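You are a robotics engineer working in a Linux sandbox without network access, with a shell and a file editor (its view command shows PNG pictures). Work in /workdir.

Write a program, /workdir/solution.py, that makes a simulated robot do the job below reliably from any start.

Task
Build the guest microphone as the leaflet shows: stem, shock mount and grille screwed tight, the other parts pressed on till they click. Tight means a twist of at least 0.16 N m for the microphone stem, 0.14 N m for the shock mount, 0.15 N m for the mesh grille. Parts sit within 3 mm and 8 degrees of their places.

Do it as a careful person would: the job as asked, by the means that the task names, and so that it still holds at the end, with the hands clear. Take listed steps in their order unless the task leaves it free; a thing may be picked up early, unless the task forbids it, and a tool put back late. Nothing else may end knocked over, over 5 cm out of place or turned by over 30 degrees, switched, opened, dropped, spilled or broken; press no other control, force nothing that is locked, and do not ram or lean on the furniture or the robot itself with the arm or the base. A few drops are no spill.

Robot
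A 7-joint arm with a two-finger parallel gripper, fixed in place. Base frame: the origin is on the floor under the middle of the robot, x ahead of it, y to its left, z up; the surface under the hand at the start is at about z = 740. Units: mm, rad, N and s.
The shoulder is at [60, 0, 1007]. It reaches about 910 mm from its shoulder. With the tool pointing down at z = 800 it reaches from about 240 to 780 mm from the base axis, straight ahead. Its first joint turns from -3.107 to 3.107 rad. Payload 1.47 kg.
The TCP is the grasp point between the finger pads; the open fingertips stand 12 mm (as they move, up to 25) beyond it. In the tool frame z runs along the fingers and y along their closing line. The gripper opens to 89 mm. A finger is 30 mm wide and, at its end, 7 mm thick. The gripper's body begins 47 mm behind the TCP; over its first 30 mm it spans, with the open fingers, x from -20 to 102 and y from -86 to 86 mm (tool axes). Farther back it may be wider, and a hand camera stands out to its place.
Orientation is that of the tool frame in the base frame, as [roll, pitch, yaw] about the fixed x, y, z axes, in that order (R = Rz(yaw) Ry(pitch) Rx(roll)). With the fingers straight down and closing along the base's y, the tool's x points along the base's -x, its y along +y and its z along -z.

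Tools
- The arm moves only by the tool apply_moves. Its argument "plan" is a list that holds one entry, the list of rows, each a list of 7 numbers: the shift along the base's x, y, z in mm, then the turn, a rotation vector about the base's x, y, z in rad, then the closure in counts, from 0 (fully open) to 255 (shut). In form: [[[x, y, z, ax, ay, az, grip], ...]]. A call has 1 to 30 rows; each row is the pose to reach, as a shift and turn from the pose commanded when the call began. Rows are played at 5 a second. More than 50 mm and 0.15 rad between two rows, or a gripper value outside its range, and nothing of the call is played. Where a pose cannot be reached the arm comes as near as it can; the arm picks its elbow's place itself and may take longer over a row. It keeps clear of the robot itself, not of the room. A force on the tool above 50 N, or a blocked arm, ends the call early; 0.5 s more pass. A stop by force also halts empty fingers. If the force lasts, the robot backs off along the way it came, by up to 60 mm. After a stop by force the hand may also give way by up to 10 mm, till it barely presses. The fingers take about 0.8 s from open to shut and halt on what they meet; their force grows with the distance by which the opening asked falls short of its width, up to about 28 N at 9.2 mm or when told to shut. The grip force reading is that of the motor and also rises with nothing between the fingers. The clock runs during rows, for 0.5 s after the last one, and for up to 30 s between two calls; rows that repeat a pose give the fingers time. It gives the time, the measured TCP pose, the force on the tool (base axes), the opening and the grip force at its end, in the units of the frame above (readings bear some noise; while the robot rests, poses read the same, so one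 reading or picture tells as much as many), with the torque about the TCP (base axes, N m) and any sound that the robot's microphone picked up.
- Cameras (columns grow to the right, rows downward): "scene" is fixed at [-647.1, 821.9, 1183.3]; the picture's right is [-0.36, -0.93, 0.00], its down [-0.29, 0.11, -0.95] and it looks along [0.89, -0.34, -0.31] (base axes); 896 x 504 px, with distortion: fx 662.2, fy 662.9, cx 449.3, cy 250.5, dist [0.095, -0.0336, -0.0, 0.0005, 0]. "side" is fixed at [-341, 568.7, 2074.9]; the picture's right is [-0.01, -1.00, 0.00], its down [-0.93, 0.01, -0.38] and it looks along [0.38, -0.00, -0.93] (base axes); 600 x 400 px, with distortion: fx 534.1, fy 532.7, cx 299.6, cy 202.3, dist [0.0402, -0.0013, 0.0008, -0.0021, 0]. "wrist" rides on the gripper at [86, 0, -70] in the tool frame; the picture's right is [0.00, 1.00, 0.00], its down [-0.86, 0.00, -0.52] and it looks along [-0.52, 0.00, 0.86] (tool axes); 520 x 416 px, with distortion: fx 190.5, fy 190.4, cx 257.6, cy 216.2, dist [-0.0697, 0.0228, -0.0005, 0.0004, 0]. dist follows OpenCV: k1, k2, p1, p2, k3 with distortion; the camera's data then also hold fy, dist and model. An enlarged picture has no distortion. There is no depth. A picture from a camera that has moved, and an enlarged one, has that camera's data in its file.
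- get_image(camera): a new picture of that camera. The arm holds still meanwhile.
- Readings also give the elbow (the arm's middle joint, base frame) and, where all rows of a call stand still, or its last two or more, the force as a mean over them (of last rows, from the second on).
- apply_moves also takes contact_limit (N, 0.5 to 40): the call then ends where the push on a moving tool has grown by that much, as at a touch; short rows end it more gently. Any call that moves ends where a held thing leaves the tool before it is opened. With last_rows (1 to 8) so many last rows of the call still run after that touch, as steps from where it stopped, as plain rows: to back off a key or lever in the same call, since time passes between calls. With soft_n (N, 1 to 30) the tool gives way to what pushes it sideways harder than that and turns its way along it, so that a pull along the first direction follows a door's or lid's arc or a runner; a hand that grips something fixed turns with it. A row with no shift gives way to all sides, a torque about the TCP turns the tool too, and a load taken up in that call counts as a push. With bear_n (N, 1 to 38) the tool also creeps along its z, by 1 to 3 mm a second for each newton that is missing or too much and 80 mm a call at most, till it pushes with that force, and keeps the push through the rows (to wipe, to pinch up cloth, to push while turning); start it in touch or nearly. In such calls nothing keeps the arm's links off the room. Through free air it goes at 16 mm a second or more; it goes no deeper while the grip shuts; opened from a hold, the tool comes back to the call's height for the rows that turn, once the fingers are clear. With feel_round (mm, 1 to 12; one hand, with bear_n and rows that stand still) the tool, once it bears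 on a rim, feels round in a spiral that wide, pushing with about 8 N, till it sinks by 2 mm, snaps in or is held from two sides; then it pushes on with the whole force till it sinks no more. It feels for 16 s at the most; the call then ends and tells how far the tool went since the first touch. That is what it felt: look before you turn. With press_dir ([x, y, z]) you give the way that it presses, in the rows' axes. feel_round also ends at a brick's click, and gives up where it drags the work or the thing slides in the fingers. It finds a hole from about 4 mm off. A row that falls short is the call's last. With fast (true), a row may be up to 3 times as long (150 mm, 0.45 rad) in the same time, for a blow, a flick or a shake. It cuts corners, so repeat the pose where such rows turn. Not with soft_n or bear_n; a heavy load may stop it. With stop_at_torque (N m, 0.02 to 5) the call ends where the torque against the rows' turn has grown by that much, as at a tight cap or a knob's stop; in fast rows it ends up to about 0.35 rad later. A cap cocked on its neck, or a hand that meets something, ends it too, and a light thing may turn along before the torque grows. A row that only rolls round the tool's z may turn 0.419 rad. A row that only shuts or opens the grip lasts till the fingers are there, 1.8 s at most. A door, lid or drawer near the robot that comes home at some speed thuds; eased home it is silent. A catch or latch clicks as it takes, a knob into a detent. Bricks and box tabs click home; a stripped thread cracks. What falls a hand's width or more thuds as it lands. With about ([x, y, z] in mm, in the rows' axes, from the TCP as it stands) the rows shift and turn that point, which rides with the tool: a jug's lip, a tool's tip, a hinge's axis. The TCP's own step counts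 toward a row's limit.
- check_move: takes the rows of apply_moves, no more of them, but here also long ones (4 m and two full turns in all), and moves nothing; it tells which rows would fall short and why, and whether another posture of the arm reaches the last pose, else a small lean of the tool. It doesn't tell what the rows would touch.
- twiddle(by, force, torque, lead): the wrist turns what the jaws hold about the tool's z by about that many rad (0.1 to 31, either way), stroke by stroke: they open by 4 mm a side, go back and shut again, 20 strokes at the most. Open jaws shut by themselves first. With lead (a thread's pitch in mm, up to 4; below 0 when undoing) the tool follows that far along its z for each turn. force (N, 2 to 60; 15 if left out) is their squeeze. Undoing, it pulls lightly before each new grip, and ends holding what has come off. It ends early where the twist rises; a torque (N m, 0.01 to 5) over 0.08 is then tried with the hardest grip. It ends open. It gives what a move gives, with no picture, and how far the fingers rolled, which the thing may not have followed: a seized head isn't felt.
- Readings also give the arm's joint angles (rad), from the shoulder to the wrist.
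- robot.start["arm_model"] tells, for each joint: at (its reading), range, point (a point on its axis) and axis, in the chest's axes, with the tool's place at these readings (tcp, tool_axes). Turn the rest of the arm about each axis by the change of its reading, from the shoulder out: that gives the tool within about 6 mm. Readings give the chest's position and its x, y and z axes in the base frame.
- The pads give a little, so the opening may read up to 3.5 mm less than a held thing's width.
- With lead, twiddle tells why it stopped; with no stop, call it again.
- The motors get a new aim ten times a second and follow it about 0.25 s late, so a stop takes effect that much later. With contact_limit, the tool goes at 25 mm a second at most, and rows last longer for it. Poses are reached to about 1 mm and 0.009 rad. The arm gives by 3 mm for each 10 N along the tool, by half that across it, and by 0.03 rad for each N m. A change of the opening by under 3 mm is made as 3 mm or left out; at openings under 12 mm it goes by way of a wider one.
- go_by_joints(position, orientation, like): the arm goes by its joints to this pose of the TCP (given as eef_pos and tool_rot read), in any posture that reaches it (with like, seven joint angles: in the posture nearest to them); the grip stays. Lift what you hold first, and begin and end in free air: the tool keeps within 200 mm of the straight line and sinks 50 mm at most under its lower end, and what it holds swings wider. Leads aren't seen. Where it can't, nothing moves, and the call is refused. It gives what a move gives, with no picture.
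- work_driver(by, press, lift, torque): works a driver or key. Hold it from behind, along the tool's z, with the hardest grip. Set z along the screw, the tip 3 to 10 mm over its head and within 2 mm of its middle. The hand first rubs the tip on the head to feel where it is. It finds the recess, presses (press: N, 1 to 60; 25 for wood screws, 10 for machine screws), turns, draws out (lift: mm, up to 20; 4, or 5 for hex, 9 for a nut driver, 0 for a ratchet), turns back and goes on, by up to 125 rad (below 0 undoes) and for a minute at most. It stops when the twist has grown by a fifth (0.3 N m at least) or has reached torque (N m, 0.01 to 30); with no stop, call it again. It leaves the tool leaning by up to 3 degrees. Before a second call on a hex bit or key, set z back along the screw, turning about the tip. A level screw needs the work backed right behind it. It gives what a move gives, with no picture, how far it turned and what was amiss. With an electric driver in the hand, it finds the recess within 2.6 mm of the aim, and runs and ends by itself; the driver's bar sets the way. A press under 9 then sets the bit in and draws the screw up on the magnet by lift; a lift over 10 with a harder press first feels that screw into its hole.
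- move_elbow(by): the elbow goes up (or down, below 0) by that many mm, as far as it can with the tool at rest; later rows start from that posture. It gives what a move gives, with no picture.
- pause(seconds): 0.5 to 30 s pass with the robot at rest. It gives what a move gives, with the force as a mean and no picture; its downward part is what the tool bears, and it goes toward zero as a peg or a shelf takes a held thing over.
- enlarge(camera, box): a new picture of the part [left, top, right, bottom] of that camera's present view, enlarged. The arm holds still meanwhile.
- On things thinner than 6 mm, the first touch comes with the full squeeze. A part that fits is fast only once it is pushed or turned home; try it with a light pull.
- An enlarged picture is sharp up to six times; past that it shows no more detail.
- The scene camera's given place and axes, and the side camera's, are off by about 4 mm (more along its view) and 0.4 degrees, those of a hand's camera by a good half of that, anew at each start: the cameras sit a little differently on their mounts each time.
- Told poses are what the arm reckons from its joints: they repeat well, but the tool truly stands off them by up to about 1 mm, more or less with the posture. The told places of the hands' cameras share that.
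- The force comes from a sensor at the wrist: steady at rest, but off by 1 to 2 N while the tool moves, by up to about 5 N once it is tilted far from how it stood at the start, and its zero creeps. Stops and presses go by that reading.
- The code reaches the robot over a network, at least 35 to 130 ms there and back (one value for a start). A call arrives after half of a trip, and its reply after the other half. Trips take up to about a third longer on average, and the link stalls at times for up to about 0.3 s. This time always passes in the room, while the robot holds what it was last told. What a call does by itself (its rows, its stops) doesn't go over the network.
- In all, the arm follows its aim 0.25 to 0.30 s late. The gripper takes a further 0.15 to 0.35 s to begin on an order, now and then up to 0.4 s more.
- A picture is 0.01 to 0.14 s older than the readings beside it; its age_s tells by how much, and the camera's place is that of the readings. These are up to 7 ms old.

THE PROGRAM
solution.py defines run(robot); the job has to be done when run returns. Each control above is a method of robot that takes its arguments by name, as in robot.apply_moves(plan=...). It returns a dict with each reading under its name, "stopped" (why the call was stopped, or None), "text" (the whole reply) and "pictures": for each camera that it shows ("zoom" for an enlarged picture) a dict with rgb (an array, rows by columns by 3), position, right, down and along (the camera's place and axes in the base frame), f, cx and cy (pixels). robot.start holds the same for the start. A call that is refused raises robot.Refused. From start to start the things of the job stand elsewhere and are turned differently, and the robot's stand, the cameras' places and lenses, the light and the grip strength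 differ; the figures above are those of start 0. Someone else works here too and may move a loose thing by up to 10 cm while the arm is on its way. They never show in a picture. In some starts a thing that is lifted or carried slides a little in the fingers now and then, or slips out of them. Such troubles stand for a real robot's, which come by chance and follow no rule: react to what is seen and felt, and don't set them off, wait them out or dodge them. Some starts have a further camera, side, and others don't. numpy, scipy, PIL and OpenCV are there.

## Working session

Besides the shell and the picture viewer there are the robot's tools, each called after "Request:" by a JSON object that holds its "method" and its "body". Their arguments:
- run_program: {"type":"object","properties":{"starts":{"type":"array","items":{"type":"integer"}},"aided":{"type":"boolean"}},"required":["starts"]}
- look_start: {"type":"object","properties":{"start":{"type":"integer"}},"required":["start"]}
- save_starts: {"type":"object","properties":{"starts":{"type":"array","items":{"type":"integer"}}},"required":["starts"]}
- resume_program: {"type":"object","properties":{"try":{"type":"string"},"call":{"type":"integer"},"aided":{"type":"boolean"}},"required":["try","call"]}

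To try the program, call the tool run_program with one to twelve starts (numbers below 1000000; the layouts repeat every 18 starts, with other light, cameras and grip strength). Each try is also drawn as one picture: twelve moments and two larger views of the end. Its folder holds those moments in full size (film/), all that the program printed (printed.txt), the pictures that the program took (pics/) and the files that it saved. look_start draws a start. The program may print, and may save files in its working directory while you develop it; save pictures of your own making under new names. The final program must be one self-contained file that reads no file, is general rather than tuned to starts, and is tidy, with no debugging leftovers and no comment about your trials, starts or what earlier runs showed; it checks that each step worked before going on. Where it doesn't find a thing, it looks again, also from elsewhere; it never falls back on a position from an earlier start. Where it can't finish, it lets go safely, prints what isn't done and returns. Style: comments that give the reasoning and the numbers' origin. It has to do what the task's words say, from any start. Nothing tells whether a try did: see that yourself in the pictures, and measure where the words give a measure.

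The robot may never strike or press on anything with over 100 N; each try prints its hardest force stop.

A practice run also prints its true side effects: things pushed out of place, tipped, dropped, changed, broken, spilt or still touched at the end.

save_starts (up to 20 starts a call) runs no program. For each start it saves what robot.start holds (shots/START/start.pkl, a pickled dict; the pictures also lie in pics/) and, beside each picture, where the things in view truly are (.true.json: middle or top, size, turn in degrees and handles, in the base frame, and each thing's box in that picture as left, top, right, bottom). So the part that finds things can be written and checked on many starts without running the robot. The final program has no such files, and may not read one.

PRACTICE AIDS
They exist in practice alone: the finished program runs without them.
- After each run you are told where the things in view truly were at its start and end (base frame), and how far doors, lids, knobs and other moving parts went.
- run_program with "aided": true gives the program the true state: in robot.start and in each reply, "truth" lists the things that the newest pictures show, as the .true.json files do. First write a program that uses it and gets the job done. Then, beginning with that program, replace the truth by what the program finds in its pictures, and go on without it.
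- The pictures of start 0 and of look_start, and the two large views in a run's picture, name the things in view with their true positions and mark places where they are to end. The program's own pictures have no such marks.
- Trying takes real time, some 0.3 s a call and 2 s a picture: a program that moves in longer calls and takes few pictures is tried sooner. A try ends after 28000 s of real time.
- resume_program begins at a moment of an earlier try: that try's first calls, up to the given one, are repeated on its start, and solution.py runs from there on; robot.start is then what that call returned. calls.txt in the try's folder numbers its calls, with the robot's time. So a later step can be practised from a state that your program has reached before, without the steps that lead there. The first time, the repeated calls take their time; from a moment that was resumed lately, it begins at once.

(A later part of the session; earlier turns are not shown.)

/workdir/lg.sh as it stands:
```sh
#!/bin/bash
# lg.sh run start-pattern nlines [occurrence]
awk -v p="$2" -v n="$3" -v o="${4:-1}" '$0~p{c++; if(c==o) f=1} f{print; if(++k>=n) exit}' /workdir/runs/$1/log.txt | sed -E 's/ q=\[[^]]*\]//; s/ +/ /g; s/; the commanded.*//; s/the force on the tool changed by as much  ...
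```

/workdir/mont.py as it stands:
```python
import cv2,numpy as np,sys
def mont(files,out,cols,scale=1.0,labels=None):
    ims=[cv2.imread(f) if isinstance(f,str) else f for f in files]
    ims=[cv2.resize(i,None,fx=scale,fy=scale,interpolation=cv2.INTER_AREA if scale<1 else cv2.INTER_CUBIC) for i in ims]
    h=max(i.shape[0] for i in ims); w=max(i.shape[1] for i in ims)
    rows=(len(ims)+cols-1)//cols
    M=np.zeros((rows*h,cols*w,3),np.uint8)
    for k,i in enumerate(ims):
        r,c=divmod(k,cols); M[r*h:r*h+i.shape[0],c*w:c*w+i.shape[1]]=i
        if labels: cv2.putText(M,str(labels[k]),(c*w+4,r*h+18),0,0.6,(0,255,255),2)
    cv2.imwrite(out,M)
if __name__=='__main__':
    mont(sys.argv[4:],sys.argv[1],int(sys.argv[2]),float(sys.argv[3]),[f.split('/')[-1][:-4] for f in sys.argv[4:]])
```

View /workdir/v1.jpg

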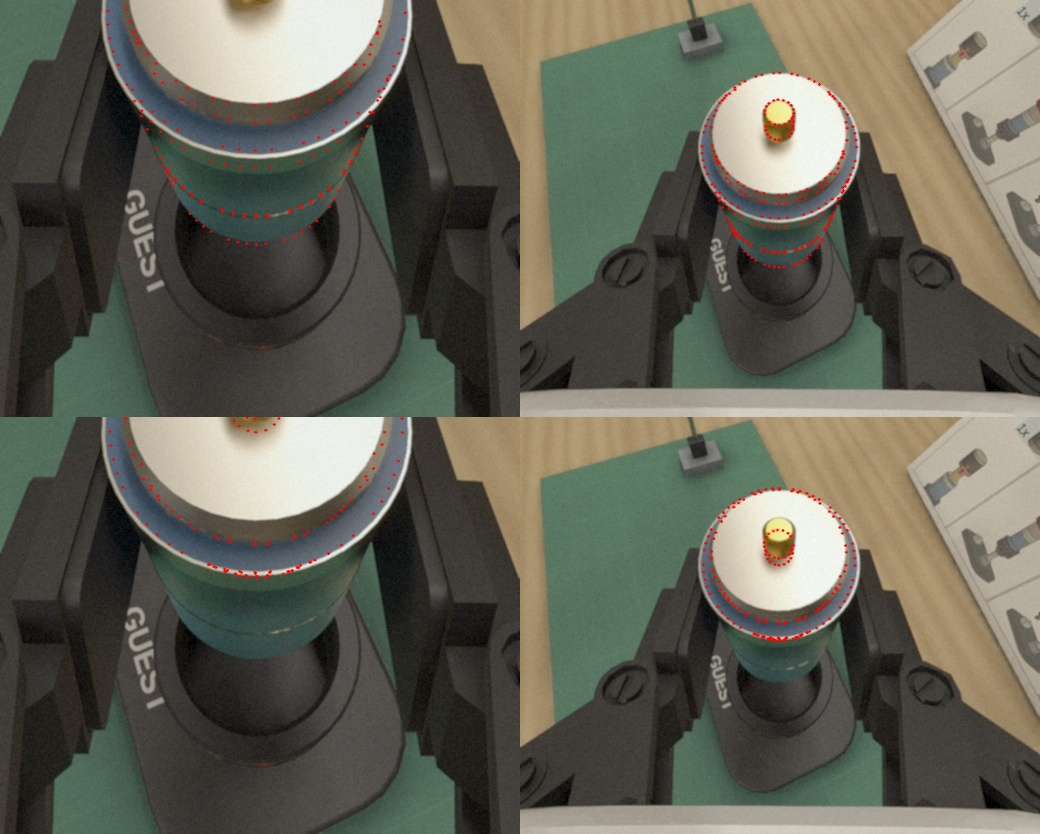

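```bash
cd /workdir; W=170 ./lg.sh 028_start37 "^insert foam" 400 | grep -v "^ spot\|^ =" | sed -n 8,95p
```

```text
 check False 0.22 pic 436 mesh grille c=[288.8 505.7 944.5] tilt=0.0 err=[-3.2 -0.3 -0.5] true tilt=0
 #438 t=704.6 n=3 [0.43 -0.42 -8.33 0 0 0 111.74] -> [288.9, 505.3, 1024.1] w=50.3 F=[0.1, 0.3, 0.5] Mz=0.0 
 #439 t=705.8 n=3 [0.13 0.18 -0.03 0 0 0 111.74] -> [288.8, 505.4, 1024.2] w=50.3 F=[0.2, 0.3, 0.6] Mz=0.01 
 #440 t=708.2 n=18 [0.23 0.08 -17.13 0 0 0 111.74] {'contact_limit': 2.5} -> [289.1, 505.7, 1018.4] w=50.3 F=[0.0, -0.1, 1.1] Mz=0.01 stopped in row 9: TOUCH
 TRUTH foam cover [291.0, 505.0, 996.0] -> [287.0, 502.0, 987.0] tilt 12 at #441
 #441 t=709.7 n=1 [0 0 0 0 0 0 60.17] -> [289.2, 505.7, 1018.3] w=68.2 F=[0.0, -0.1, 0.5] Mz=0.01 
 #442 t=711.1 n=4 [0.01 -0.64 70 0 0 0 60.17] -> [289.3, 505.0, 1088.3] w=68.2 F=[0.1, -0.1, 0.4] Mz=-0.01 
 inserted over_seat=2.0
press foam cover cpu=76
 #443 t=712.9 n=1 [0 0 0 0 0 0 255.] -> [289.6, 504.8, 1088.7] w=0.0 F=[0.0, 0.1, 0.3] Mz=-0.01 
 #445 t=714.5 n=4 [-0.79 0.87 -9.94 0 0 -0.18 255 ] -> [288.8, 506.1, 1078.4] w=0.0 F=[-0.1, -0.1, 0.9] Mz=0.0 
 check False 0.14 pic 446 foam cover c=[288.8 505.7 955.1] tilt=0.0 err=[1.8 3.7 -29.9] true tilt=12
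SETBACK in press: it is not to be seen on its place
SETBACK in advance: it is not to be seen on its place
back_off cpu=76
 #447 t=715.9 n=1 [0 0 0 0 0 0 220.62] -> [288.8, 506.1, 1078.6] w=12.1 F=[-0.1, -0.1, 0.9] Mz=0.0 
 #448 t=718.3 n=3 [0.07 -0.09 45 0 0 0 220.62] {'contact_limit': 10} -> [288.4, 505.5, 1123.2] w=12.1 F=[0.1, 0.2, 0.3] Mz=-0.01 
advance foam cover cpu=76
inspect foam cover cpu=76
 #450 t=720.7 n=7 [97.66 -74.56 34.2 0 0 -0.53 220.62] -> [385.9, 430.8, 1158.0] w=12.1 F=[-0.1, 0.0, 0.2] Mz=0.0 
 #453 t=723.2 n=7 [-218.54 59.21 -0.26 0 0 0.53 220.62] -> [167.0, 490.1, 1157.6] w=12.1 F=[0.1, 0.0, 0.3] Mz=0.0 
 #456 t=728.4 n=21 [64.52 -65.34 1.65 0.48 0.28 -2.05 220.62] -> [232.9, 425.0, 1159.3] w=12.1 F=[0.2, 0.2, 0.1] Mz=0.01 
 on_seat True [0.47 0.47 0.47 0.47 0.47 0.47 0.12 0.15 0.1 0.19 0.47 0.48]
 inspect True 1.16 foam cover c=[285.6 503.3 984.9] tilt=11.4 err=[-1.4 1.3 -0.1] true tilt=12
pick foam cover cpu=78
approach foam cover cpu=78
 #458 t=731.4 n=1 [0 0 0 0 0 0 42.98] -> [232.3, 424.9, 1159.4] w=74.5 F=[0.1, 0.0, 0.0] Mz=0.02 
 #460 t=733.4 n=5 [39.93 65.85 -83.76 -0.28 0.06 0.08 42.98] -> [272.2, 491.0, 1075.2] w=74.5 F=[0.2, 0.2, 0.8] Mz=-0.01 
 approach slant=0 lean=11 hold=[0 0 51.23]
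 check True 0.71 pic 461 foam cover c=[286.1 502.5 984.9] tilt=11.5 err=[-0.9 0.5 -0.1] true tilt=12
 #462 t=734.7 n=3 [1.97 0.19 -9.41 0 0 0.01 42.98] -> [274.5, 491.3, 1066.4] w=74.5 F=[0.0, -0.1, 0.3] Mz=0.0 
 #463 t=737.6 n=3 [7.48 7.29 -53.53 0 0 0 42.98] {'contact_limit': 3.5} -> [281.8, 497.8, 1012.4] w=74.5 F=[0.1, -0.4, 0.5] Mz=0.01 
 #464 t=738.8 n=3 [1.04 1.61 -5.41 0 0 0 42.98] {'contact_limit': 3.5} -> [283.4, 499.7, 1007.5] w=74.5 F=[0.1, -0.1, 0.2] Mz=0.0 
 #465 t=741.0 n=1 [0 0 0 0 0 0 111.74] -> [284.5, 500.8, 1009.2] w=45.6 F=[0.9, 1.1, 5.6] Mz=-0.21 
 #466 t=741.6 n=4 [0 0 6 0 0 0 111.74] {'contact_limit': 6} -> [282.8, 499.7, 1007.5] w=59.7 F=[0.5, -0.3, 0.3] Mz=0.01 stopped in row 1: the held thing left the tool
SETBACK in pick: the pads no longer feel it
SETBACK in advance: the pads no longer feel it
back_off cpu=78
 hold True H0=0.51 H1=0.53 pic 467 moved [-1.16 0.05 -1.04 0.01 -0.03 0 ] foam cover c=[284 503.9 984.5] tilt=11.4 err=[-3 1.9 -4.5] true tilt=13 tool err [-3.8 0.4 4.2]
 #468 t=743.7 n=4 [0 0 6 0 0 0 111.74] {'contact_limit': 6} -> [282.5, 498.6, 1012.0] w=51.1 F=[-2.2, -4.3, 1.4] Mz=0.05 stopped in row 4: TOUCH
 #469 t=745.4 n=1 [0 0 0 0 0 0 74.21] -> [282.4, 499.0, 1012.0] w=63.2 F=[0.3, -0.1, 0.4] Mz=0.0 
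 #470 t=747.8 n=3 [-6.05 -6.32 44.14 0 0 0 74.21] {'contact_limit': 10} -> [276.7, 494.0, 1054.7] w=63.2 F=[0.1, 0.0, 0.4] Mz=0.01 
advance foam cover cpu=78
inspect foam cover cpu=78
 #472 t=749.7 n=5 [-50.67 -23.09 51.45 0.27 -0.06 -0.08 74.21] -> [226.3, 470.4, 1105.9] w=63.2 F=[0.2, 0.1, -0.1] Mz=0.01 
 #475 t=752.4 n=8 [78.27 32.4 -10.29 -0.44 0.11 0.51 74.21] -> [303.9, 503.5, 1095.0] w=63.2 F=[-0.3, 0.1, 0.3] Mz=-0.01 
 #478 t=754.8 n=7 [-94.68 51.02 7.64 0 0 0.53 74.21] -> [209.3, 553.9, 1103.5] w=63.2 F=[0.5, 0.2, 0.4] Mz=0.0 
 on_seat True [0.51 0.49 0.48 0.48 0.47 0.19 0.17 0.14 0.14 0.21 0.21 0.5 ]
 inspect True 1.16 foam cover c=[284.5 502.8 982.9] tilt=14.5 err=[-1.5 0.8 -2.1] true tilt=15
pick foam cover cpu=80
approach foam cover cpu=80
 #480 t=757.4 n=1 [0 0 0 0 0 0 42.98] -> [209.6, 553.7, 1103.4] w=74.1 F=[0.1, 0.1, 0.4] Mz=0.01 
 #482 t=759.4 n=5 [56.17 -64.57 -30.91 0.15 -0.19 -0.09 42.98] -> [266.5, 488.4, 1072.0] w=74.1 F=[0.2, 0.3, 0.8] Mz=-0.01 
 approach slant=0 lean=15 hold=[0 0 51.23]
 check True 0.69 pic 483 foam cover c=[284.6 502.9 982.9] tilt=14.6 err=[-1.4 0.9 -2.1] true tilt=15
 #484 t=760.7 n=3 [1.38 2.27 -9.15 0 0 0 42.98] -> [267.2, 492.0, 1063.0] w=74.1 F=[0.5, 0.0, 0.5] Mz=0.01 
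 #485 t=763.5 n=3 [11.63 6.69 -52.42 0 0 0 42.98] {'contact_limit': 3.5} -> [278.7, 498.6, 1010.5] w=74.1 F=[-0.2, 0.1, 0.6] Mz=0.0 
 #486 t=764.9 n=3 [1.35 0.98 -5.72 0 0.01 0 42.98] {'contact_limit': 3.5} -> [280.4, 499.3, 1005.1] w=74.1 F=[-0.1, 0.0, 0.7] Mz=0.01 
 #487 t=766.1 n=1 [0 0 0 0 0 0 111.74] -> [280.4, 499.4, 1006.1] w=50.7 F=[0.6, 0.2, 2.5] Mz=-0.03 
 #488 t=767.8 n=4 [0 0 6 0 0 0 111.74] {'contact_limit': 6} -> [280.6, 499.0, 1007.4] w=51.5 F=[0.1, -0.1, 1.0] Mz=0.01 stopped in row 4: TOUCH
SETBACK in pick: it is caught on something
SETBACK in advance: it is caught on something
back_off cpu=80
 hold True H0=0.61 H1=0.68 pic 489 moved [1.94 -0.24 1.81 0.03 0 -0.01] foam cover c=[286.6 503.7 982.9] tilt=14.1 err=[-2.4 -0.3 -3.1] true tilt=8 tool err [-3 -0.6 2.5]
 #490 t=769.6 n=4 [0 0 6 0 0 0 111.74] {'contact_limit': 6} -> [281.2, 499.2, 1009.7] w=50.3 F=[0.9, -0.6, 0.1] Mz=0.0 stopped in row 4: TOUCH
 TRUTH foam cover [291.0, 504.0, 987.0] -> [292.0, 506.0, 955.0] tilt 0 at #491
 #491 t=770.8 n=1 [0 0 0 0 0 0 76.5] -> [280.2, 499.5, 1009.4] w=62.4 F=[0.2, -0.3, 0.3] Mz=0.01 
 #492 t=773.2 n=3 [-8.99 -7.06 43.52 0 0 0 76.5 ] {'contact_limit': 10} -> [271.4, 492.2, 1052.6] w=62.4 F=[0.0, -0.6, 0.2] Mz=0.02 
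advance foam cover cpu=81
survey cpu=81
 #494 t=775.4 n=7 [-192.95 83.03 7.4 0.01 0.08 -0.14 76.5 ] -> [78.5, 575.3, 1060.4] w=62.4 F=[0.0, -0.1, 0.5] Mz=-0.01 
 #498 t=777.6 n=6 [120.44 -119.99 -0.4 0 0 0 76.5 ] -> [198.8, 454.9, 1059.4] w=62.4 F=[-0.3, 0.0, 0.4] Mz=-0.01 
 #502 t=780.0 n=7 [0.14 0.41 0.6 0.35 -0.35 0 76.5 ] -> [198.5, 455.4, 1060.3] w=62.4 F=[0.3, -0.4, 0.2] Mz=0.05 
 #506 t=782.3 n=7 [120.94 -120.01 -0.3 -0.35 0.35 0 76.5 ] -> [319.2, 335.7, 1059.7] w=62.4 F=[0.2, -0.1, 0.2] Mz=0.0 
 correction [1.18 -1.02 0.52 -3.25 -2.85 -5.33]
inspect foam cover cpu=103
 #510 t=806.6 n=6 [-34.49 127.07 25.99 0.3 0 -0.26 76.5 ] -> [285.3, 462.6, 1086.2] w=62.4 F=[-0.3, -0.1, 0.4] Mz=-0.02 
 #513 t=809.8 n=11 [-127.63 -34.31 -27.55 -0.22 -0.4 0.94 76.5 ] -> [157.8, 428.1, 1057.8] w=62.4 F=[0.2, 0.2, 0.2] Mz=0.0 
 #516 t=812.4 n=7 [139.94 93.9 34 -0.39 0.23 0 76.5 ] -> [297.3, 522.2, 1092.1] w=62.4 F=[-0.3, 0.5, 0.4] Mz=0.0 
 inspect False 0.59 foam cover c=[287.3 503.9 985.2] tilt=14.4 err=[-4.7 -2.1 30.2] true tilt=0
survey cpu=104
 #519 t=816.0 n=11 [-218.85 53.03 -32.1 0.07 -0.2 0.93 76.5 ] -> [79.1, 574.9, 1060.2] w=62.4 F=[0.3, 0.1, 0.5] Mz=0.01 
 #523 t=818.2 n=6 [119.84 -119.59 -0.2 0 0 0 76.5 ] -> [198.8, 455.0, 1060.0] w=62.4 F=[0.0, 0.2, 0.4] Mz=0.0 
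 #527 t=820.5 n=7 [0.14 0.31 0 0.35 -0.36 0 76.5 ] -> [198.6, 455.8, 1060.8] w=62.4 F=[0.1, 0.2, 0.0] Mz=0.0 
 #531 t=822.9 n=7 [120.84 -120.41 -0.8 -0.36 0.35 0 76.5 ] -> [319.9, 335.1, 1059.1] w=62.4 F=[-0.1, 0.2, 0.5] Mz=-0.01 
 correction [1.18 -1.02 0.52 -3.25 -2.85 -5.33]
inspect foam cover cpu=118
 #535 t=838.7 n=8 [-71.13 80.78 100.22 0.13 -0.24 0.61 76.5 ] -> [248.1, 417.0, 1160.0] w=62.4 F=[0.0, -0.1, 0.2] Mz=-0.01 
```

```bash
cd /workdir; W=170 ./lg.sh 028_start42 "^pick microphone stem" 400 | grep -v "^ spot\|^ =" | sed -n 5,150p | grep -v "stop_at\|n=1 \[0 0 0 0 0 0\|^ #.*0 0 [-0-9.]* 0 0 [-0-9.]* [0-9.]* *\] ->" | head -70
```

```text
 #45 t=91.3 n=22 [-37.72 -2.14 -88.64 -0.22 0.51 -1.83 186.24] -> [42.4, 611.8, 846.6] w=24.0 F=[-0.1, 0.0, -0.3] Mz=0.01 
 approach slant=90 lean=13 hold=[-38 0 19.99]
 check True 0.50 pic 46 stem c=[30 628.7 758.8] tilt=96.1 err=[1 -0.3 -0.2] true tilt=96
 #47 t=92.6 n=3 [-1.08 1.29 -10.09 0 0 0 186.24] -> [41.5, 612.5, 836.6] w=24.0 F=[-0.1, -0.5, -0.2] Mz=0.0 
 #48 t=95.4 n=3 [-5.8 11.12 -52.76 0 0 0 186.24] {'contact_limit': 3.5} -> [35.4, 623.5, 784.1] w=24.0 F=[-0.1, -0.1, -0.3] Mz=0.0 
 #49 t=96.6 n=3 [-0.32 1.3 -6.11 0 0 0 186.24] {'contact_limit': 3.5} -> [35.2, 625.3, 777.7] w=24.0 F=[0.0, -0.1, -0.2] Mz=0.01 
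 #51 t=99.4 n=4 [0 0 6 0 0 0 255.] {'contact_limit': 6} -> [35.3, 624.9, 783.0] w=16.0 F=[0.1, -0.2, -2.0] Mz=0.0 
 #52 t=101.4 n=2 [-0.2 0.4 34.8 0 0 0 255 ] {'contact_limit': 8} -> [35.1, 625.2, 818.8] w=15.6 F=[0.1, -0.2, -2.1] Mz=0.01 
park stem cpu=35
 #54 t=105.2 n=13 [282.22 -213.99 31.84 -0.22 -0.05 -0.57 255 ] -> [316.7, 410.9, 850.2] w=15.6 F=[0.0, -0.1, -1.8] Mz=0.0 
 hold True H0=0.59 H1=0.58 pic 55 moved [0 -0.15 -0.05 0 -0.07 -0.02] stem c=[314.3 412.8 830.5] tilt=90.0 err=[1.3 -0.2 -0.5] true tilt=90 tool err [1.2 -0.6 0.5]
 #56 t=106.7 n=3 [0.51 0.18 -9.57 -0.01 0 0 255 ] -> [317.1, 411.7, 839.9] w=15.6 F=[0.1, -0.2, -2.0] Mz=0.0 
 #57 t=109.3 n=3 [0.11 -0.62 -51.27 -0.01 0 0 255 ] {'contact_limit': 3.5} -> [317.5, 411.0, 789.5] w=15.6 F=[0.1, -0.2, -1.8] Mz=-0.01 
 #58 t=111.5 n=10 [-0.29 0.08 -14.87 0 0 -0.01 255 ] {'contact_limit': 3.5} -> [317.4, 411.3, 780.3] w=15.6 F=[0.0, -0.8, -0.1] Mz=0.01 stopped in row 8: TOUCH
 #60 t=114.0 n=4 [0.37 0.06 70 0 0 0 180.51] -> [318.3, 411.5, 850.7] w=26.0 F=[0.0, -0.3, -0.1] Mz=0.0 
advance stem cpu=36
inspect stem cpu=36
 #62 t=115.3 n=3 [14.97 -9.05 15.73 0 0 0.06 180.51] -> [333.1, 402.0, 866.2] w=26.0 F=[-0.1, -0.3, -0.2] Mz=0.0 
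 #65 t=117.6 n=7 [-56.36 92.39 6.94 0 0 0.53 180.51] -> [275.9, 494.8, 873.0] w=26.0 F=[0.1, -0.3, 0.0] Mz=-0.01 
 #68 t=118.7 n=1 [0] {'by': 80} -> [276.1, 494.4, 873.0] w=26.0 F=[0.0, -0.3, 0.2] Mz=-0.01 
 #69 t=121.5 n=11 [-50.73 -89.19 0.27 0 0 -1.05 180.51] -> [225.3, 405.1, 873.2] w=26.0 F=[0.1, -0.2, -0.1] Mz=0.0 
 inspect True 1.22 stem c=[316.4 411.2 759.3] tilt=96.0 err=[1.4 -0.8 0.3] true tilt=96
pick stem cpu=37
approach stem cpu=37
 #73 t=126.1 n=7 [97.29 1.65 -30.02 0.23 0.22 0.46 123.2 ] -> [323.5, 406.9, 843.3] w=46.0 F=[-0.3, -0.6, -0.1] Mz=-0.01 
 approach slant=78 lean=18 hold=[-15.65 0 19.5 ]
 check True 0.49 pic 74 stem c=[316.6 411.1 759.3] tilt=96.0 err=[1.6 -0.9 0.3] true tilt=96
 #75 t=127.4 n=3 [-2.94 1.67 -9.54 0 0 0 123.2 ] -> [320.4, 408.8, 833.6] w=46.0 F=[0.0, -0.2, -0.2] Mz=0.02 
 #76 t=130.1 n=3 [-13.85 8.9 -51.18 0 0 0 123.2 ] {'contact_limit': 3.5} -> [306.4, 417.8, 782.3] w=46.0 F=[0.0, -0.3, 0.0] Mz=0.02 
 #77 t=131.3 n=3 [-1.41 0.92 -5.58 0 0 -0.01 123.2 ] {'contact_limit': 3.5} -> [304.7, 419.0, 777.1] w=46.0 F=[0.0, -0.2, 0.0] Mz=0.01 
 #79 t=134.7 n=4 [0 0 6 0 0 0 255.] {'contact_limit': 6} -> [304.9, 418.7, 782.5] w=29.6 F=[0.2, -0.3, -2.0] Mz=0.02 
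 #80 t=136.7 n=2 [-0.2 0.4 34.7 0 0 0 255 ] {'contact_limit': 8} -> [304.3, 418.6, 817.6] w=29.6 F=[0.1, 0.0, -2.0] Mz=0.02 
park stem cpu=38
 #82 t=138.9 n=6 [-3.02 3.13 29.58 -0.06 -0.09 0 255 ] -> [301.2, 421.7, 846.8] w=29.6 F=[0.0, -0.3, -1.8] Mz=0.0 
 hold True H0=0.65 H1=0.65 pic 83 moved [0 -0.37 0 0 0 0 ] stem c=[314.9 413.2 830.5] tilt=90.0 err=[1.9 -0.8 0.5] true tilt=90 tool err [1.9 -0.4 -1 ]
 #84 t=140.3 n=3 [-0.12 -0.28 -9.62 0 0 0 255 ] -> [301.8, 422.1, 837.6] w=29.6 F=[-0.1, 0.0, -1.8] Mz=0.02 
 #85 t=143.0 n=3 [-0.72 -0.68 -52.42 0 0 0 255 ] {'contact_limit': 3.5} -> [300.7, 421.0, 785.1] w=29.6 F=[-0.1, -0.5, -1.9] Mz=0.0 
 #86 t=145.1 n=10 [0.38 0.42 -13.92 0 0 0 255 ] {'contact_limit': 3.5} -> [301.1, 421.0, 777.4] w=29.6 F=[0.0, -0.7, -0.1] Mz=0.01 stopped in row 8: TOUCH
 #88 t=147.5 n=4 [12.24 -8.07 68.45 0 0 0 140.39] -> [313.5, 412.9, 845.8] w=40.0 F=[-0.2, -0.5, -0.4] Mz=-0.01 
advance stem cpu=38
inspect stem cpu=38
 #90 t=149.9 n=8 [22.44 -0.43 21.15 -0.06 -0.2 0.58 140.39] -> [335.7, 412.6, 867.0] w=40.0 F=[0.1, -0.3, -0.2] Mz=-0.01 
 #93 t=152.1 n=7 [-94.7 51.23 6.65 0 0 0.53 140.39] -> [240.4, 463.7, 873.5] w=40.0 F=[0.2, -0.7, -0.3] Mz=0.0 
 #96 t=153.2 n=1 [0] {'by': 80} -> [240.7, 463.6, 873.7] w=40.0 F=[0.1, -0.4, -0.2] Mz=-0.01 
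 #97 t=156.0 n=11 [0.41 -102.69 0.08 0 0 -1.05 140.39] -> [241.5, 361.3, 873.5] w=40.0 F=[0.0, -0.3, -0.2] Mz=-0.01 
 inspect True 1.20 stem c=[315.6 412 759.7] tilt=96.0 err=[1.6 0 0.7] true tilt=96
pick stem cpu=39
approach stem cpu=39
 #101 t=160.0 n=5 [80.57 46.11 -29.94 0.16 0.27 -0.06 123.2 ] -> [322.3, 407.9, 844.0] w=46.0 F=[-0.2, -0.2, 0.0] Mz=0.0 
 approach slant=78 lean=18 hold=[-15.65 0 19.5 ]
 check True 0.51 pic 102 stem c=[316.1 411.3 759.7] tilt=96.0 err=[2.1 -0.7 0.7] true tilt=96
 #103 t=161.3 n=3 [-2.33 0.85 -9.91 0 -0.01 0 123.2 ] -> [319.9, 407.9, 833.7] w=46.0 F=[0.0, -0.3, 0.3] Mz=0.01 
 #104 t=164.1 n=3 [-13.88 10.05 -50.96 0 -0.01 0 123.2 ] {'contact_limit': 3.5} -> [305.9, 417.7, 782.4] w=46.0 F=[0.0, -0.2, -0.1] Mz=0.01 
 #105 t=165.3 n=3 [-1.43 1.27 -5.37 0 0.01 0 123.2 ] {'contact_limit': 3.5} -> [304.6, 420.0, 778.0] w=46.0 F=[0.0, -0.2, -0.1] Mz=0.02 
 #107 t=168.7 n=4 [0 0 6 0 0 0 255.] {'contact_limit': 6} -> [304.4, 419.0, 782.8] w=29.6 F=[0.0, -0.1, -2.2] Mz=0.01 
 #108 t=170.7 n=2 [-0.2 1 35 0 0 0 255 ] {'contact_limit': 8} -> [304.6, 420.6, 818.3] w=29.6 F=[0.0, -0.4, -2.1] Mz=0.0 
park stem cpu=40
 #110 t=172.7 n=6 [-3.63 1.34 29.12 -0.06 -0.09 0.01 255 ] -> [300.7, 421.9, 847.2] w=29.6 F=[0.0, -0.3, -2.1] Mz=0.0 
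 hold True H0=0.67 H1=0.67 pic 111 moved [0.34 -0.25 0.27 0 -0.04 0 ] stem c=[314.9 412.9 830.4] tilt=90.0 err=[1.9 -0.1 0.4] true tilt=90 tool err [1.5 -0.9 -0.7]
 #112 t=174.1 n=3 [-0.1 -0.02 -9.43 0 0 0 255 ] -> [300.8, 422.1, 838.5] w=29.6 F=[0.1, -0.4, -2.0] Mz=0.01 
 #113 t=176.8 n=3 [-0.2 -0.22 -52.73 0 0 0 255 ] {'contact_limit': 3.5} -> [300.8, 421.4, 785.4] w=29.6 F=[-0.5, -0.3, -1.9] Mz=0.0 
 #114 t=179.0 n=10 [-0.2 0.48 -13.63 0 0 0 255 ] {'contact_limit': 3.5} -> [299.9, 421.5, 778.3] w=29.6 F=[-0.1, -0.3, -0.2] Mz=0.01 stopped in row 8: TOUCH
 #116 t=181.6 n=4 [12.21 -7.87 68.48 0 0 0 140.39] -> [313.0, 413.8, 846.3] w=40.0 F=[-0.1, 0.0, -0.3] Mz=0.01 
advance stem cpu=40
survey cpu=40
 #118 t=182.7 n=1 [0] {'by': 80} -> [312.4, 413.8, 846.3] w=40.0 F=[-0.1, -0.3, -0.3] Mz=0.01 
 #119 t=187.1 n=19 [-301.81 161.46 213.7 0.05 -0.46 1.85 140.39] -> [10.8, 575.7, 1060.0] w=40.0 F=[0.4, -0.6, -0.5] Mz=0.02 
 #123 t=189.1 n=6 [120.1 -120.55 0 0 0 0 140.39] -> [131.2, 454.7, 1060.1] w=40.0 F=[-0.1, -0.3, -0.5] Mz=0.0 
 #127 t=191.3 n=7 [-0.3 0.45 -0.1 0.35 -0.35 0 140.39] -> [130.4, 455.1, 1059.7] w=40.0 F=[0.6, -0.3, -1.0] Mz=0.05 
 #131 t=193.5 n=7 [120.8 -120.06 0.3 -0.36 0.36 0 140.39] -> [251.6, 334.9, 1060.9] w=40.0 F=[0.0, -0.5, -0.4] Mz=0.01 
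```

```bash
cd /workdir; grep -n "check .*foot\|check .*grille\|check .*body\|check .*mount\|check .*stem c=\[29\|= microphone foot\|^insert\|^screw\|^press" runs/028_start37/log.txt | sed -E 's/ +/ /g; s/microphone //' | cut -c1-150; python mont.py v1.jpg 3 0.8 runs/028_start37/o/043{2,4,6}_check.jpg
```

```text
33: = foot c=[270. 527.3 763. ] tilt=0.0 err=[-2. 0.3 0. ] true tilt=0 yaw=-44.9/-45.0
62:insert stem cpu=36
66: check True 0.59 pic 56 foot c=[270.8 527.6 763. ] tilt=0.0 err=[-1.2 0.6 0. ] true tilt=0 yaw=-44.7/-45.0
67: check True 0.68 pic 54 foot c=[271. 527.4 763. ] tilt=0.0 err=[-1. 0.4 0. ] true tilt=0 yaw=-44.7/-45.0
70: check True 0.73 pic 58 foot c=[271.1 527.6 763. ] tilt=0.0 err=[-0.9 0.6 0. ] true tilt=0 yaw=-44.7/-45.0
77:screw stem cpu=38
82: check True 0.56 pic 70 stem c=[290.2 508. 802.2] tilt=0.5 err=[-1.8 1. -0.8] true tilt=0
125: check True 0.59 pic 113 stem c=[290.3 508. 798.1] tilt=0.1 err=[-1.7 1. -0.9] true tilt=0
140: check True 0.67 pic 129 shock mount c=[214.2 804.9 761.7] tilt=0.4 err=[-1.8 -0.1 -0.3] true tilt=0
147:insert shock mount cpu=43
151: check True 0.60 pic 141 foot c=[270.8 527.5 763. ] tilt=0.0 err=[-2.2 0.5 0. ] true tilt=0 yaw=-45.1/-45.0
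152: check True 0.60 pic 139 stem c=[290.8 507.5 799. ] tilt=0.0 err=[-1.2 0.5 0. ] true tilt=0
155: check True 0.51 pic 143 stem c=[290.8 507.5 799. ] tilt=0.0 err=[-1.2 0.5 0. ] true tilt=0
160:screw shock mount cpu=44
165: check True 0.72 pic 153 shock mount c=[290.6 507.4 850.1] tilt=0.5 err=[-1.4 0.4 0.1] true tilt=0
207: check True 0.67 pic 195 shock mount c=[290.2 508.2 846.5] tilt=0.1 err=[-1.8 1.2 0.5] true tilt=0
221: check True 0.55 pic 210 body c=[223.9 340.1 767.3] tilt=89.9 err=[-1.1 0.1 0.3] true tilt=90
228:insert body cpu=46
232: check True 0.43 pic 222 foot c=[270.7 526.9 763. ] tilt=0.0 err=[-1.3 -0.1 0. ] true tilt=0 yaw=-45.0/-45.0
233: check True 0.58 pic 220 shock mount c=[290.7 507.2 846. ] tilt=0.0 err=[-1.3 0.2 0. ] true tilt=0
240:insert body cpu=49
243: check True 0.49 pic 229 foot c=[270.5 527. 763. ] tilt=0.0 err=[-1.5 -0. 0. ] true tilt=0 yaw=-45.0/-45.0
244: check False 0.17 pic 227 shock mount c=[290.3 507.2 846. ] tilt=0.0 err=[-1.7 0.2 0. ] true tilt=0
247: check False 0.18 pic 231 shock mount c=[290.3 507.2 846. ] tilt=0.0 err=[-1.7 0.2 0. ] true tilt=0
279: = foot c=[270.1 527. 763. ] tilt=0.0 err=[-1.9 -0. 0. ] true tilt=0 yaw=-45.0/-45.0
300: check True 0.53 pic 276 body c=[385.8 346.8 793.6] tilt=0.6 err=[-1.2 0.8 0.6] true tilt=0
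307:insert body cpu=66
310: check True 0.63 pic 287 foot c=[268.9 527.2 763. ] tilt=0.0 err=[-3.1 0.2 0. ] true tilt=0 yaw=-45.3/-45.0
311: check True 0.62 pic 285 shock mount c=[289.8 507.5 846. ] tilt=0.0 err=[-2.2 0.5 0. ] true tilt=0
314: check True 0.63 pic 289 shock mount c=[290.2 508. 846. ] tilt=0.0 err=[-1.8 1. 0. ] true tilt=0
319:press body cpu=68
327: check True 0.67 pic 301 body c=[290.3 507.9 888.7] tilt=0.5 err=[-1.7 0.9 -1.3] true tilt=0
347:insert capsule cpu=69
350: check True 0.65 pic 326 foot c=[269. 527.3 763. ] tilt=0.0 err=[-3. 0.3 0. ] true tilt=0 yaw=-45.2/-45.0
351: check True 0.63 pic 324 body c=[289.9 508.1 889.5] tilt=0.0 err=[-2.1 1.1 -0.5] true tilt=0
354: check True 0.62 pic 328 body c=[290.2 508. 889.5] tilt=0.0 err=[-1.8 1. -0.5] true tilt=0
359:press capsule cpu=70
380: check True 0.58 pic 354 mesh grille c=[485.5 321.4 766.9] tilt=14.5 err=[-1.5 1.4 -1.1] true tilt=15
387:insert mesh grille cpu=72
390: check True 0.64 pic 365 foot c=[268.8 527.4 763. ] tilt=0.0 err=[-3.2 0.4 0. ] true tilt=0 yaw=-45.2/-45.0
399:screw mesh grille cpu=73
438: check True 0.56 pic 410 mesh grille c=[289.8 507.9 945.3] tilt=0.2 err=[-2.2 1.9 0.3] true tilt=0
457:insert foam cover cpu=75
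460: check True 0.65 pic 434 foot c=[269.2 525.7 763. ] tilt=0.0 err=[-2.8 -0.3 0. ] true tilt=0 yaw=-45.7/-46.0
461: check False 0.29 pic 432 mesh grille c=[288.8 505.7 944.5] tilt=0.0 err=[-3.2 -0.3 -0.5] true tilt=0
464: check False 0.22 pic 436 mesh grille c=[288.8 505.7 944.5] tilt=0.0 err=[-3.2 -0.3 -0.5] true tilt=0
472:press foam cover cpu=76
541: = foot c=[268.8 526.3 763. ] tilt=0.0 err=[-3.2 0.3 0. ] true tilt=0 yaw=135.3/-45.0
565: = foot c=[269.8 526.2 763. ] tilt=0.0 err=[-2.2 0.2 0. ] true tilt=0 yaw=-45.7/-45.0
581:press foam cover cpu=119
609:insert pop screen cpu=122
613: check True 0.59 pic 577 foot c=[270.2 526.6 763. ] tilt=0.0 err=[-1.8 0.6 0. ] true tilt=0 yaw=-45.5/-45.0
614: check True 0.83 pic 575 foot c=[270.3 526.5 763. ] tilt=0.0 err=[-1.7 0.5 0. ] true tilt=0 yaw=-45.5/-45.0
617: check True 0.82 pic 579 foot c=[270.4 526.6 763. ] tilt=0.0 err=[-1.6 0.6 0. ] true tilt=0 yaw=-45.5/-45.0
632:press pop screen cpu=124
```

View /workdir/v1.jpg

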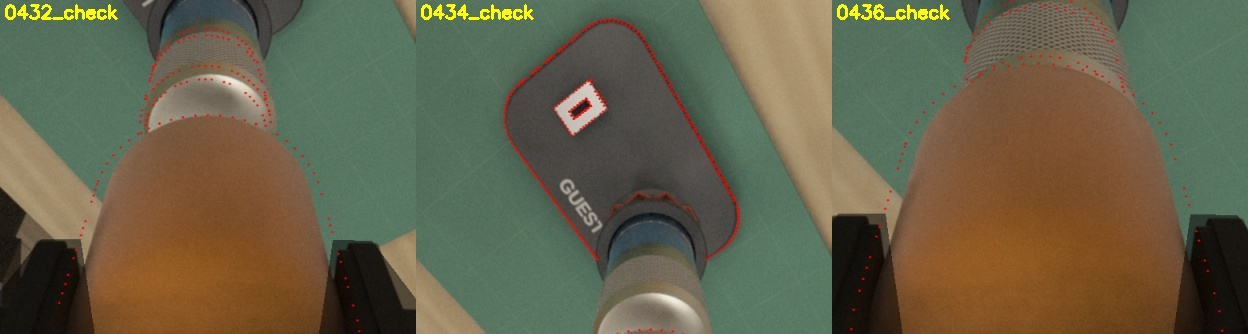

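```bash
cd /workdir; grep -h "check False" runs/028_*/log.txt runs/024_*/log.txt | sed -E 's/ +/ /g; s/microphone //' | cut -c1-120; for n in "mesh grille" "microphone body" "shock mount" "microphone stem" "microphone foot"; do echo "$n: $(grep -h -A3 "^  hold" runs/028_*/log.txt | grep "check .* $n" | awk '{print $3}' | sort -n | tr '\n' ' ')"; done; grep -c "^park" runs/028_*/log.txt; grep -h "approach slant" runs/028_start42/log.txt | head -8; grep -n "slipped" -B12 runs/028_start42/log.txt | head -16 | cut -c1-150
```

```text
 check False 0.17 pic 227 shock mount c=[290.3 507.2 846. ] tilt=0.0 err=[-1.7 0.2 0. ] true tilt=0
 check False 0.18 pic 231 shock mount c=[290.3 507.2 846. ] tilt=0.0 err=[-1.7 0.2 0. ] true tilt=0
 check False 0.28 pic 367 capsule c=[289.2 507.5 940. ] tilt=0.0 err=[-2.8 0.5 -0. ] true tilt=0
 check False 0.29 pic 432 mesh grille c=[288.8 505.7 944.5] tilt=0.0 err=[-3.2 -0.3 -0.5] true tilt=0
 check False 0.22 pic 436 mesh grille c=[288.8 505.7 944.5] tilt=0.0 err=[-3.2 -0.3 -0.5] true tilt=0
 check False 0.14 pic 446 foam cover c=[288.8 505.7 955.1] tilt=0.0 err=[ 1.8 3.7 -29.9] true tilt=12
 check False nan pic 88 foot c=[237.4 491. 763. ] tilt=0.0 err=[ 0.4 -0. 0. ] true tilt=0 yaw=-45.1/-45.0
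 check False nan pic 57 foot c=[466.6 80.9 763. ] tilt=0.0 err=[1.6 0.9 0. ] true tilt=0 yaw=-89.9/-90.0
 check False nan pic 60 foot c=[238. 562.3 763. ] tilt=0.0 err=[1. 0.3 0. ] true tilt=0 yaw=-44.2/-45.0
 check False nan pic 59 foot c=[464.1 130.7 763. ] tilt=0.0 err=[-0.9 0.7 0. ] true tilt=0 yaw=-89.6/-90.0
 check False 0.03 pic 385 foam cover c=[462.1 101.6 955.1] tilt=0.0 err=[-147.9 -222.4 186.1] true tilt=90
 check False 0.05 pic 461 foam cover c=[461.9 102.1 955.1] tilt=0.0 err=[ -3.1 16.1 -29.9] true tilt=29
 check False 0.22 pic 581 foam cover c=[462.1 93.1 989.9] tilt=5.6 err=[-2.9 7.1 4.9] true tilt=29
 check False 0.12 pic 492 foam cover c=[255.2 540.7 955.1] tilt=0.0 err=[ -1.8 10.7 -30.9] true tilt=22
 check False 0.16 pic 507 foam cover c=[258.2 537.4 970.3] tilt=16.8 err=[ 1.2 7.4 -15.7] true tilt=22
mesh grille: 0.22 0.29 0.33 0.35 0.44 0.45 0.46 0.47 0.47 0.47 0.49 0.54 
microphone body: 0.56 0.60 0.61 0.62 0.63 0.64 0.65 0.65 0.66 0.67 0.68 0.68 
shock mount: 0.17 0.18 0.58 0.60 0.61 0.62 0.63 0.64 0.64 0.68 0.69 0.70 0.72 0.72 0.73 
microphone stem: 0.40 0.42 0.51 0.59 0.60 0.60 0.61 0.66 0.68 0.69 0.71 0.73 
microphone foot: nan nan 0.43 0.49 0.53 0.53 0.55 0.55 0.57 0.57 0.59 0.59 0.59 0.60 0.60 0.60 0.61 0.61 0.62 0.63 0.64 0.64 0.64 0.64 0.65 0.65 0.65 0.65 0.65 0.66 0.66 0.67 0.67 0.68 0.68 0.68 0.69 0.70 0.70 0.71 0.72 0.72 0.72 0.72 0.72 0.73 0.73 0.74 0.74 0.76 0.78 0.78 0.80 0.80 0.81 0.82 0.82 0.83 0.83 0.84 0.84 0.84 0.85 0.86 0.86 0.87 0.87 0.87 
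runs/028_start37/log.txt:1
runs/028_start42/log.txt:4
runs/028_start44/log.txt:0
runs/028_start45/log.txt:0
runs/028_start46/log.txt:1
runs/028_start48/log.txt:0
  approach slant=90 lean=13 hold=[-38.     0.    19.99]
  approach slant=78 lean=18 hold=[-15.65   0.    19.5 ]
  approach slant=78 lean=18 hold=[-15.65   0.    19.5 ]
  approach slant=78 lean=17 hold=[-15.65   0.    19.5 ]
  approach slant=78 lean=18 hold=[-15.65   0.    19.5 ]
  approach slant=65 lean=31 hold=[-14.5    0.    26.43]
  approach slant=0 lean=0 hold=[-0.    0.   33.23]
  approach slant=0 lean=1 hold=[-0.    0.   33.23]
157-pick microphone stem cpu=59
158-approach microphone stem cpu=59
159-  #143 t=220.3 n=1 [  0.    0.    0.    0.    0.    0.  123.2]  -> [322.4, 322.6, 874.3] w=46.0 F=[-0.1, -0.2, -0.1] Mz=0.01 q=[ 1.45 -0.05 -0.56 
160-  #145 t=223.5 n=12 [ -2.33  85.87 -31.35   0.01   0.32  -1.09 123.2 ]  -> [320.5, 409.2, 842.0] w=46.0 F=[-0.1, -0.5, -0.3] Mz=0.01 q=[ 1.37  0.2
161-  approach slant=78 lean=17 hold=[-15.65   0.    19.5 ]
162-  check True 0.48 pic 146 microphone stem c=[314.9 411.4 758.9] tilt=95.3 err=[ 0.9 -0.6 -0.1] true tilt=96
163-  #147 t=224.8 n=3 [ -2.48   0.18  -8.62   0.    -0.     0.   123.2 ]  -> [317.5, 409.3, 834.5] w=46.0 F=[0.0, 0.1, -0.2] Mz=0.02 q=[ 1.37  0.29 -
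164-  #148 t=227.6 n=3 [-12.94   8.86 -52.67   0.    -0.     0.   123.2 ] {'contact_limit': 3.5} -> [305.4, 417.9, 781.2] w=46.0 F=[-0.1, -0.1, -0.3] 
165-  #149 t=228.8 n=3 [ -2.34   1.24  -5.1    0.     0.     0.   123.2 ] {'contact_limit': 3.5} -> [302.7, 419.5, 776.0] w=46.0 F=[0.2, -0.2, -0.3] M
166-  #150 t=230.8 n=1 [  0.   0.   0.   0.   0.   0. 255.]  -> [302.9, 419.2, 776.0] w=29.6 F=[-1.0, 0.5, 0.1] Mz=0.02 q=[ 1.38  0.42 -0.45  2.14  0.
167-  #151 t=232.2 n=4 [  0.   0.   6.   0.   0.   0. 255.] {'contact_limit': 6} -> [302.8, 418.9, 781.5] w=29.6 F=[0.0, -0.3, -1.9] Mz=0.01 q=[ 1.38 
168-  #152 t=233.5 n=2 [  0.1   0.3  34.5   0.    0.    0.  255. ] {'contact_limit': 8} -> [302.7, 419.6, 805.5] w=0.0 F=[-0.1, -0.6, -0.2] Mz=-0.01 q
169:SETBACK in pick: it slipped out of the fingers
170:SETBACK in advance: it slipped out of the fingers
```

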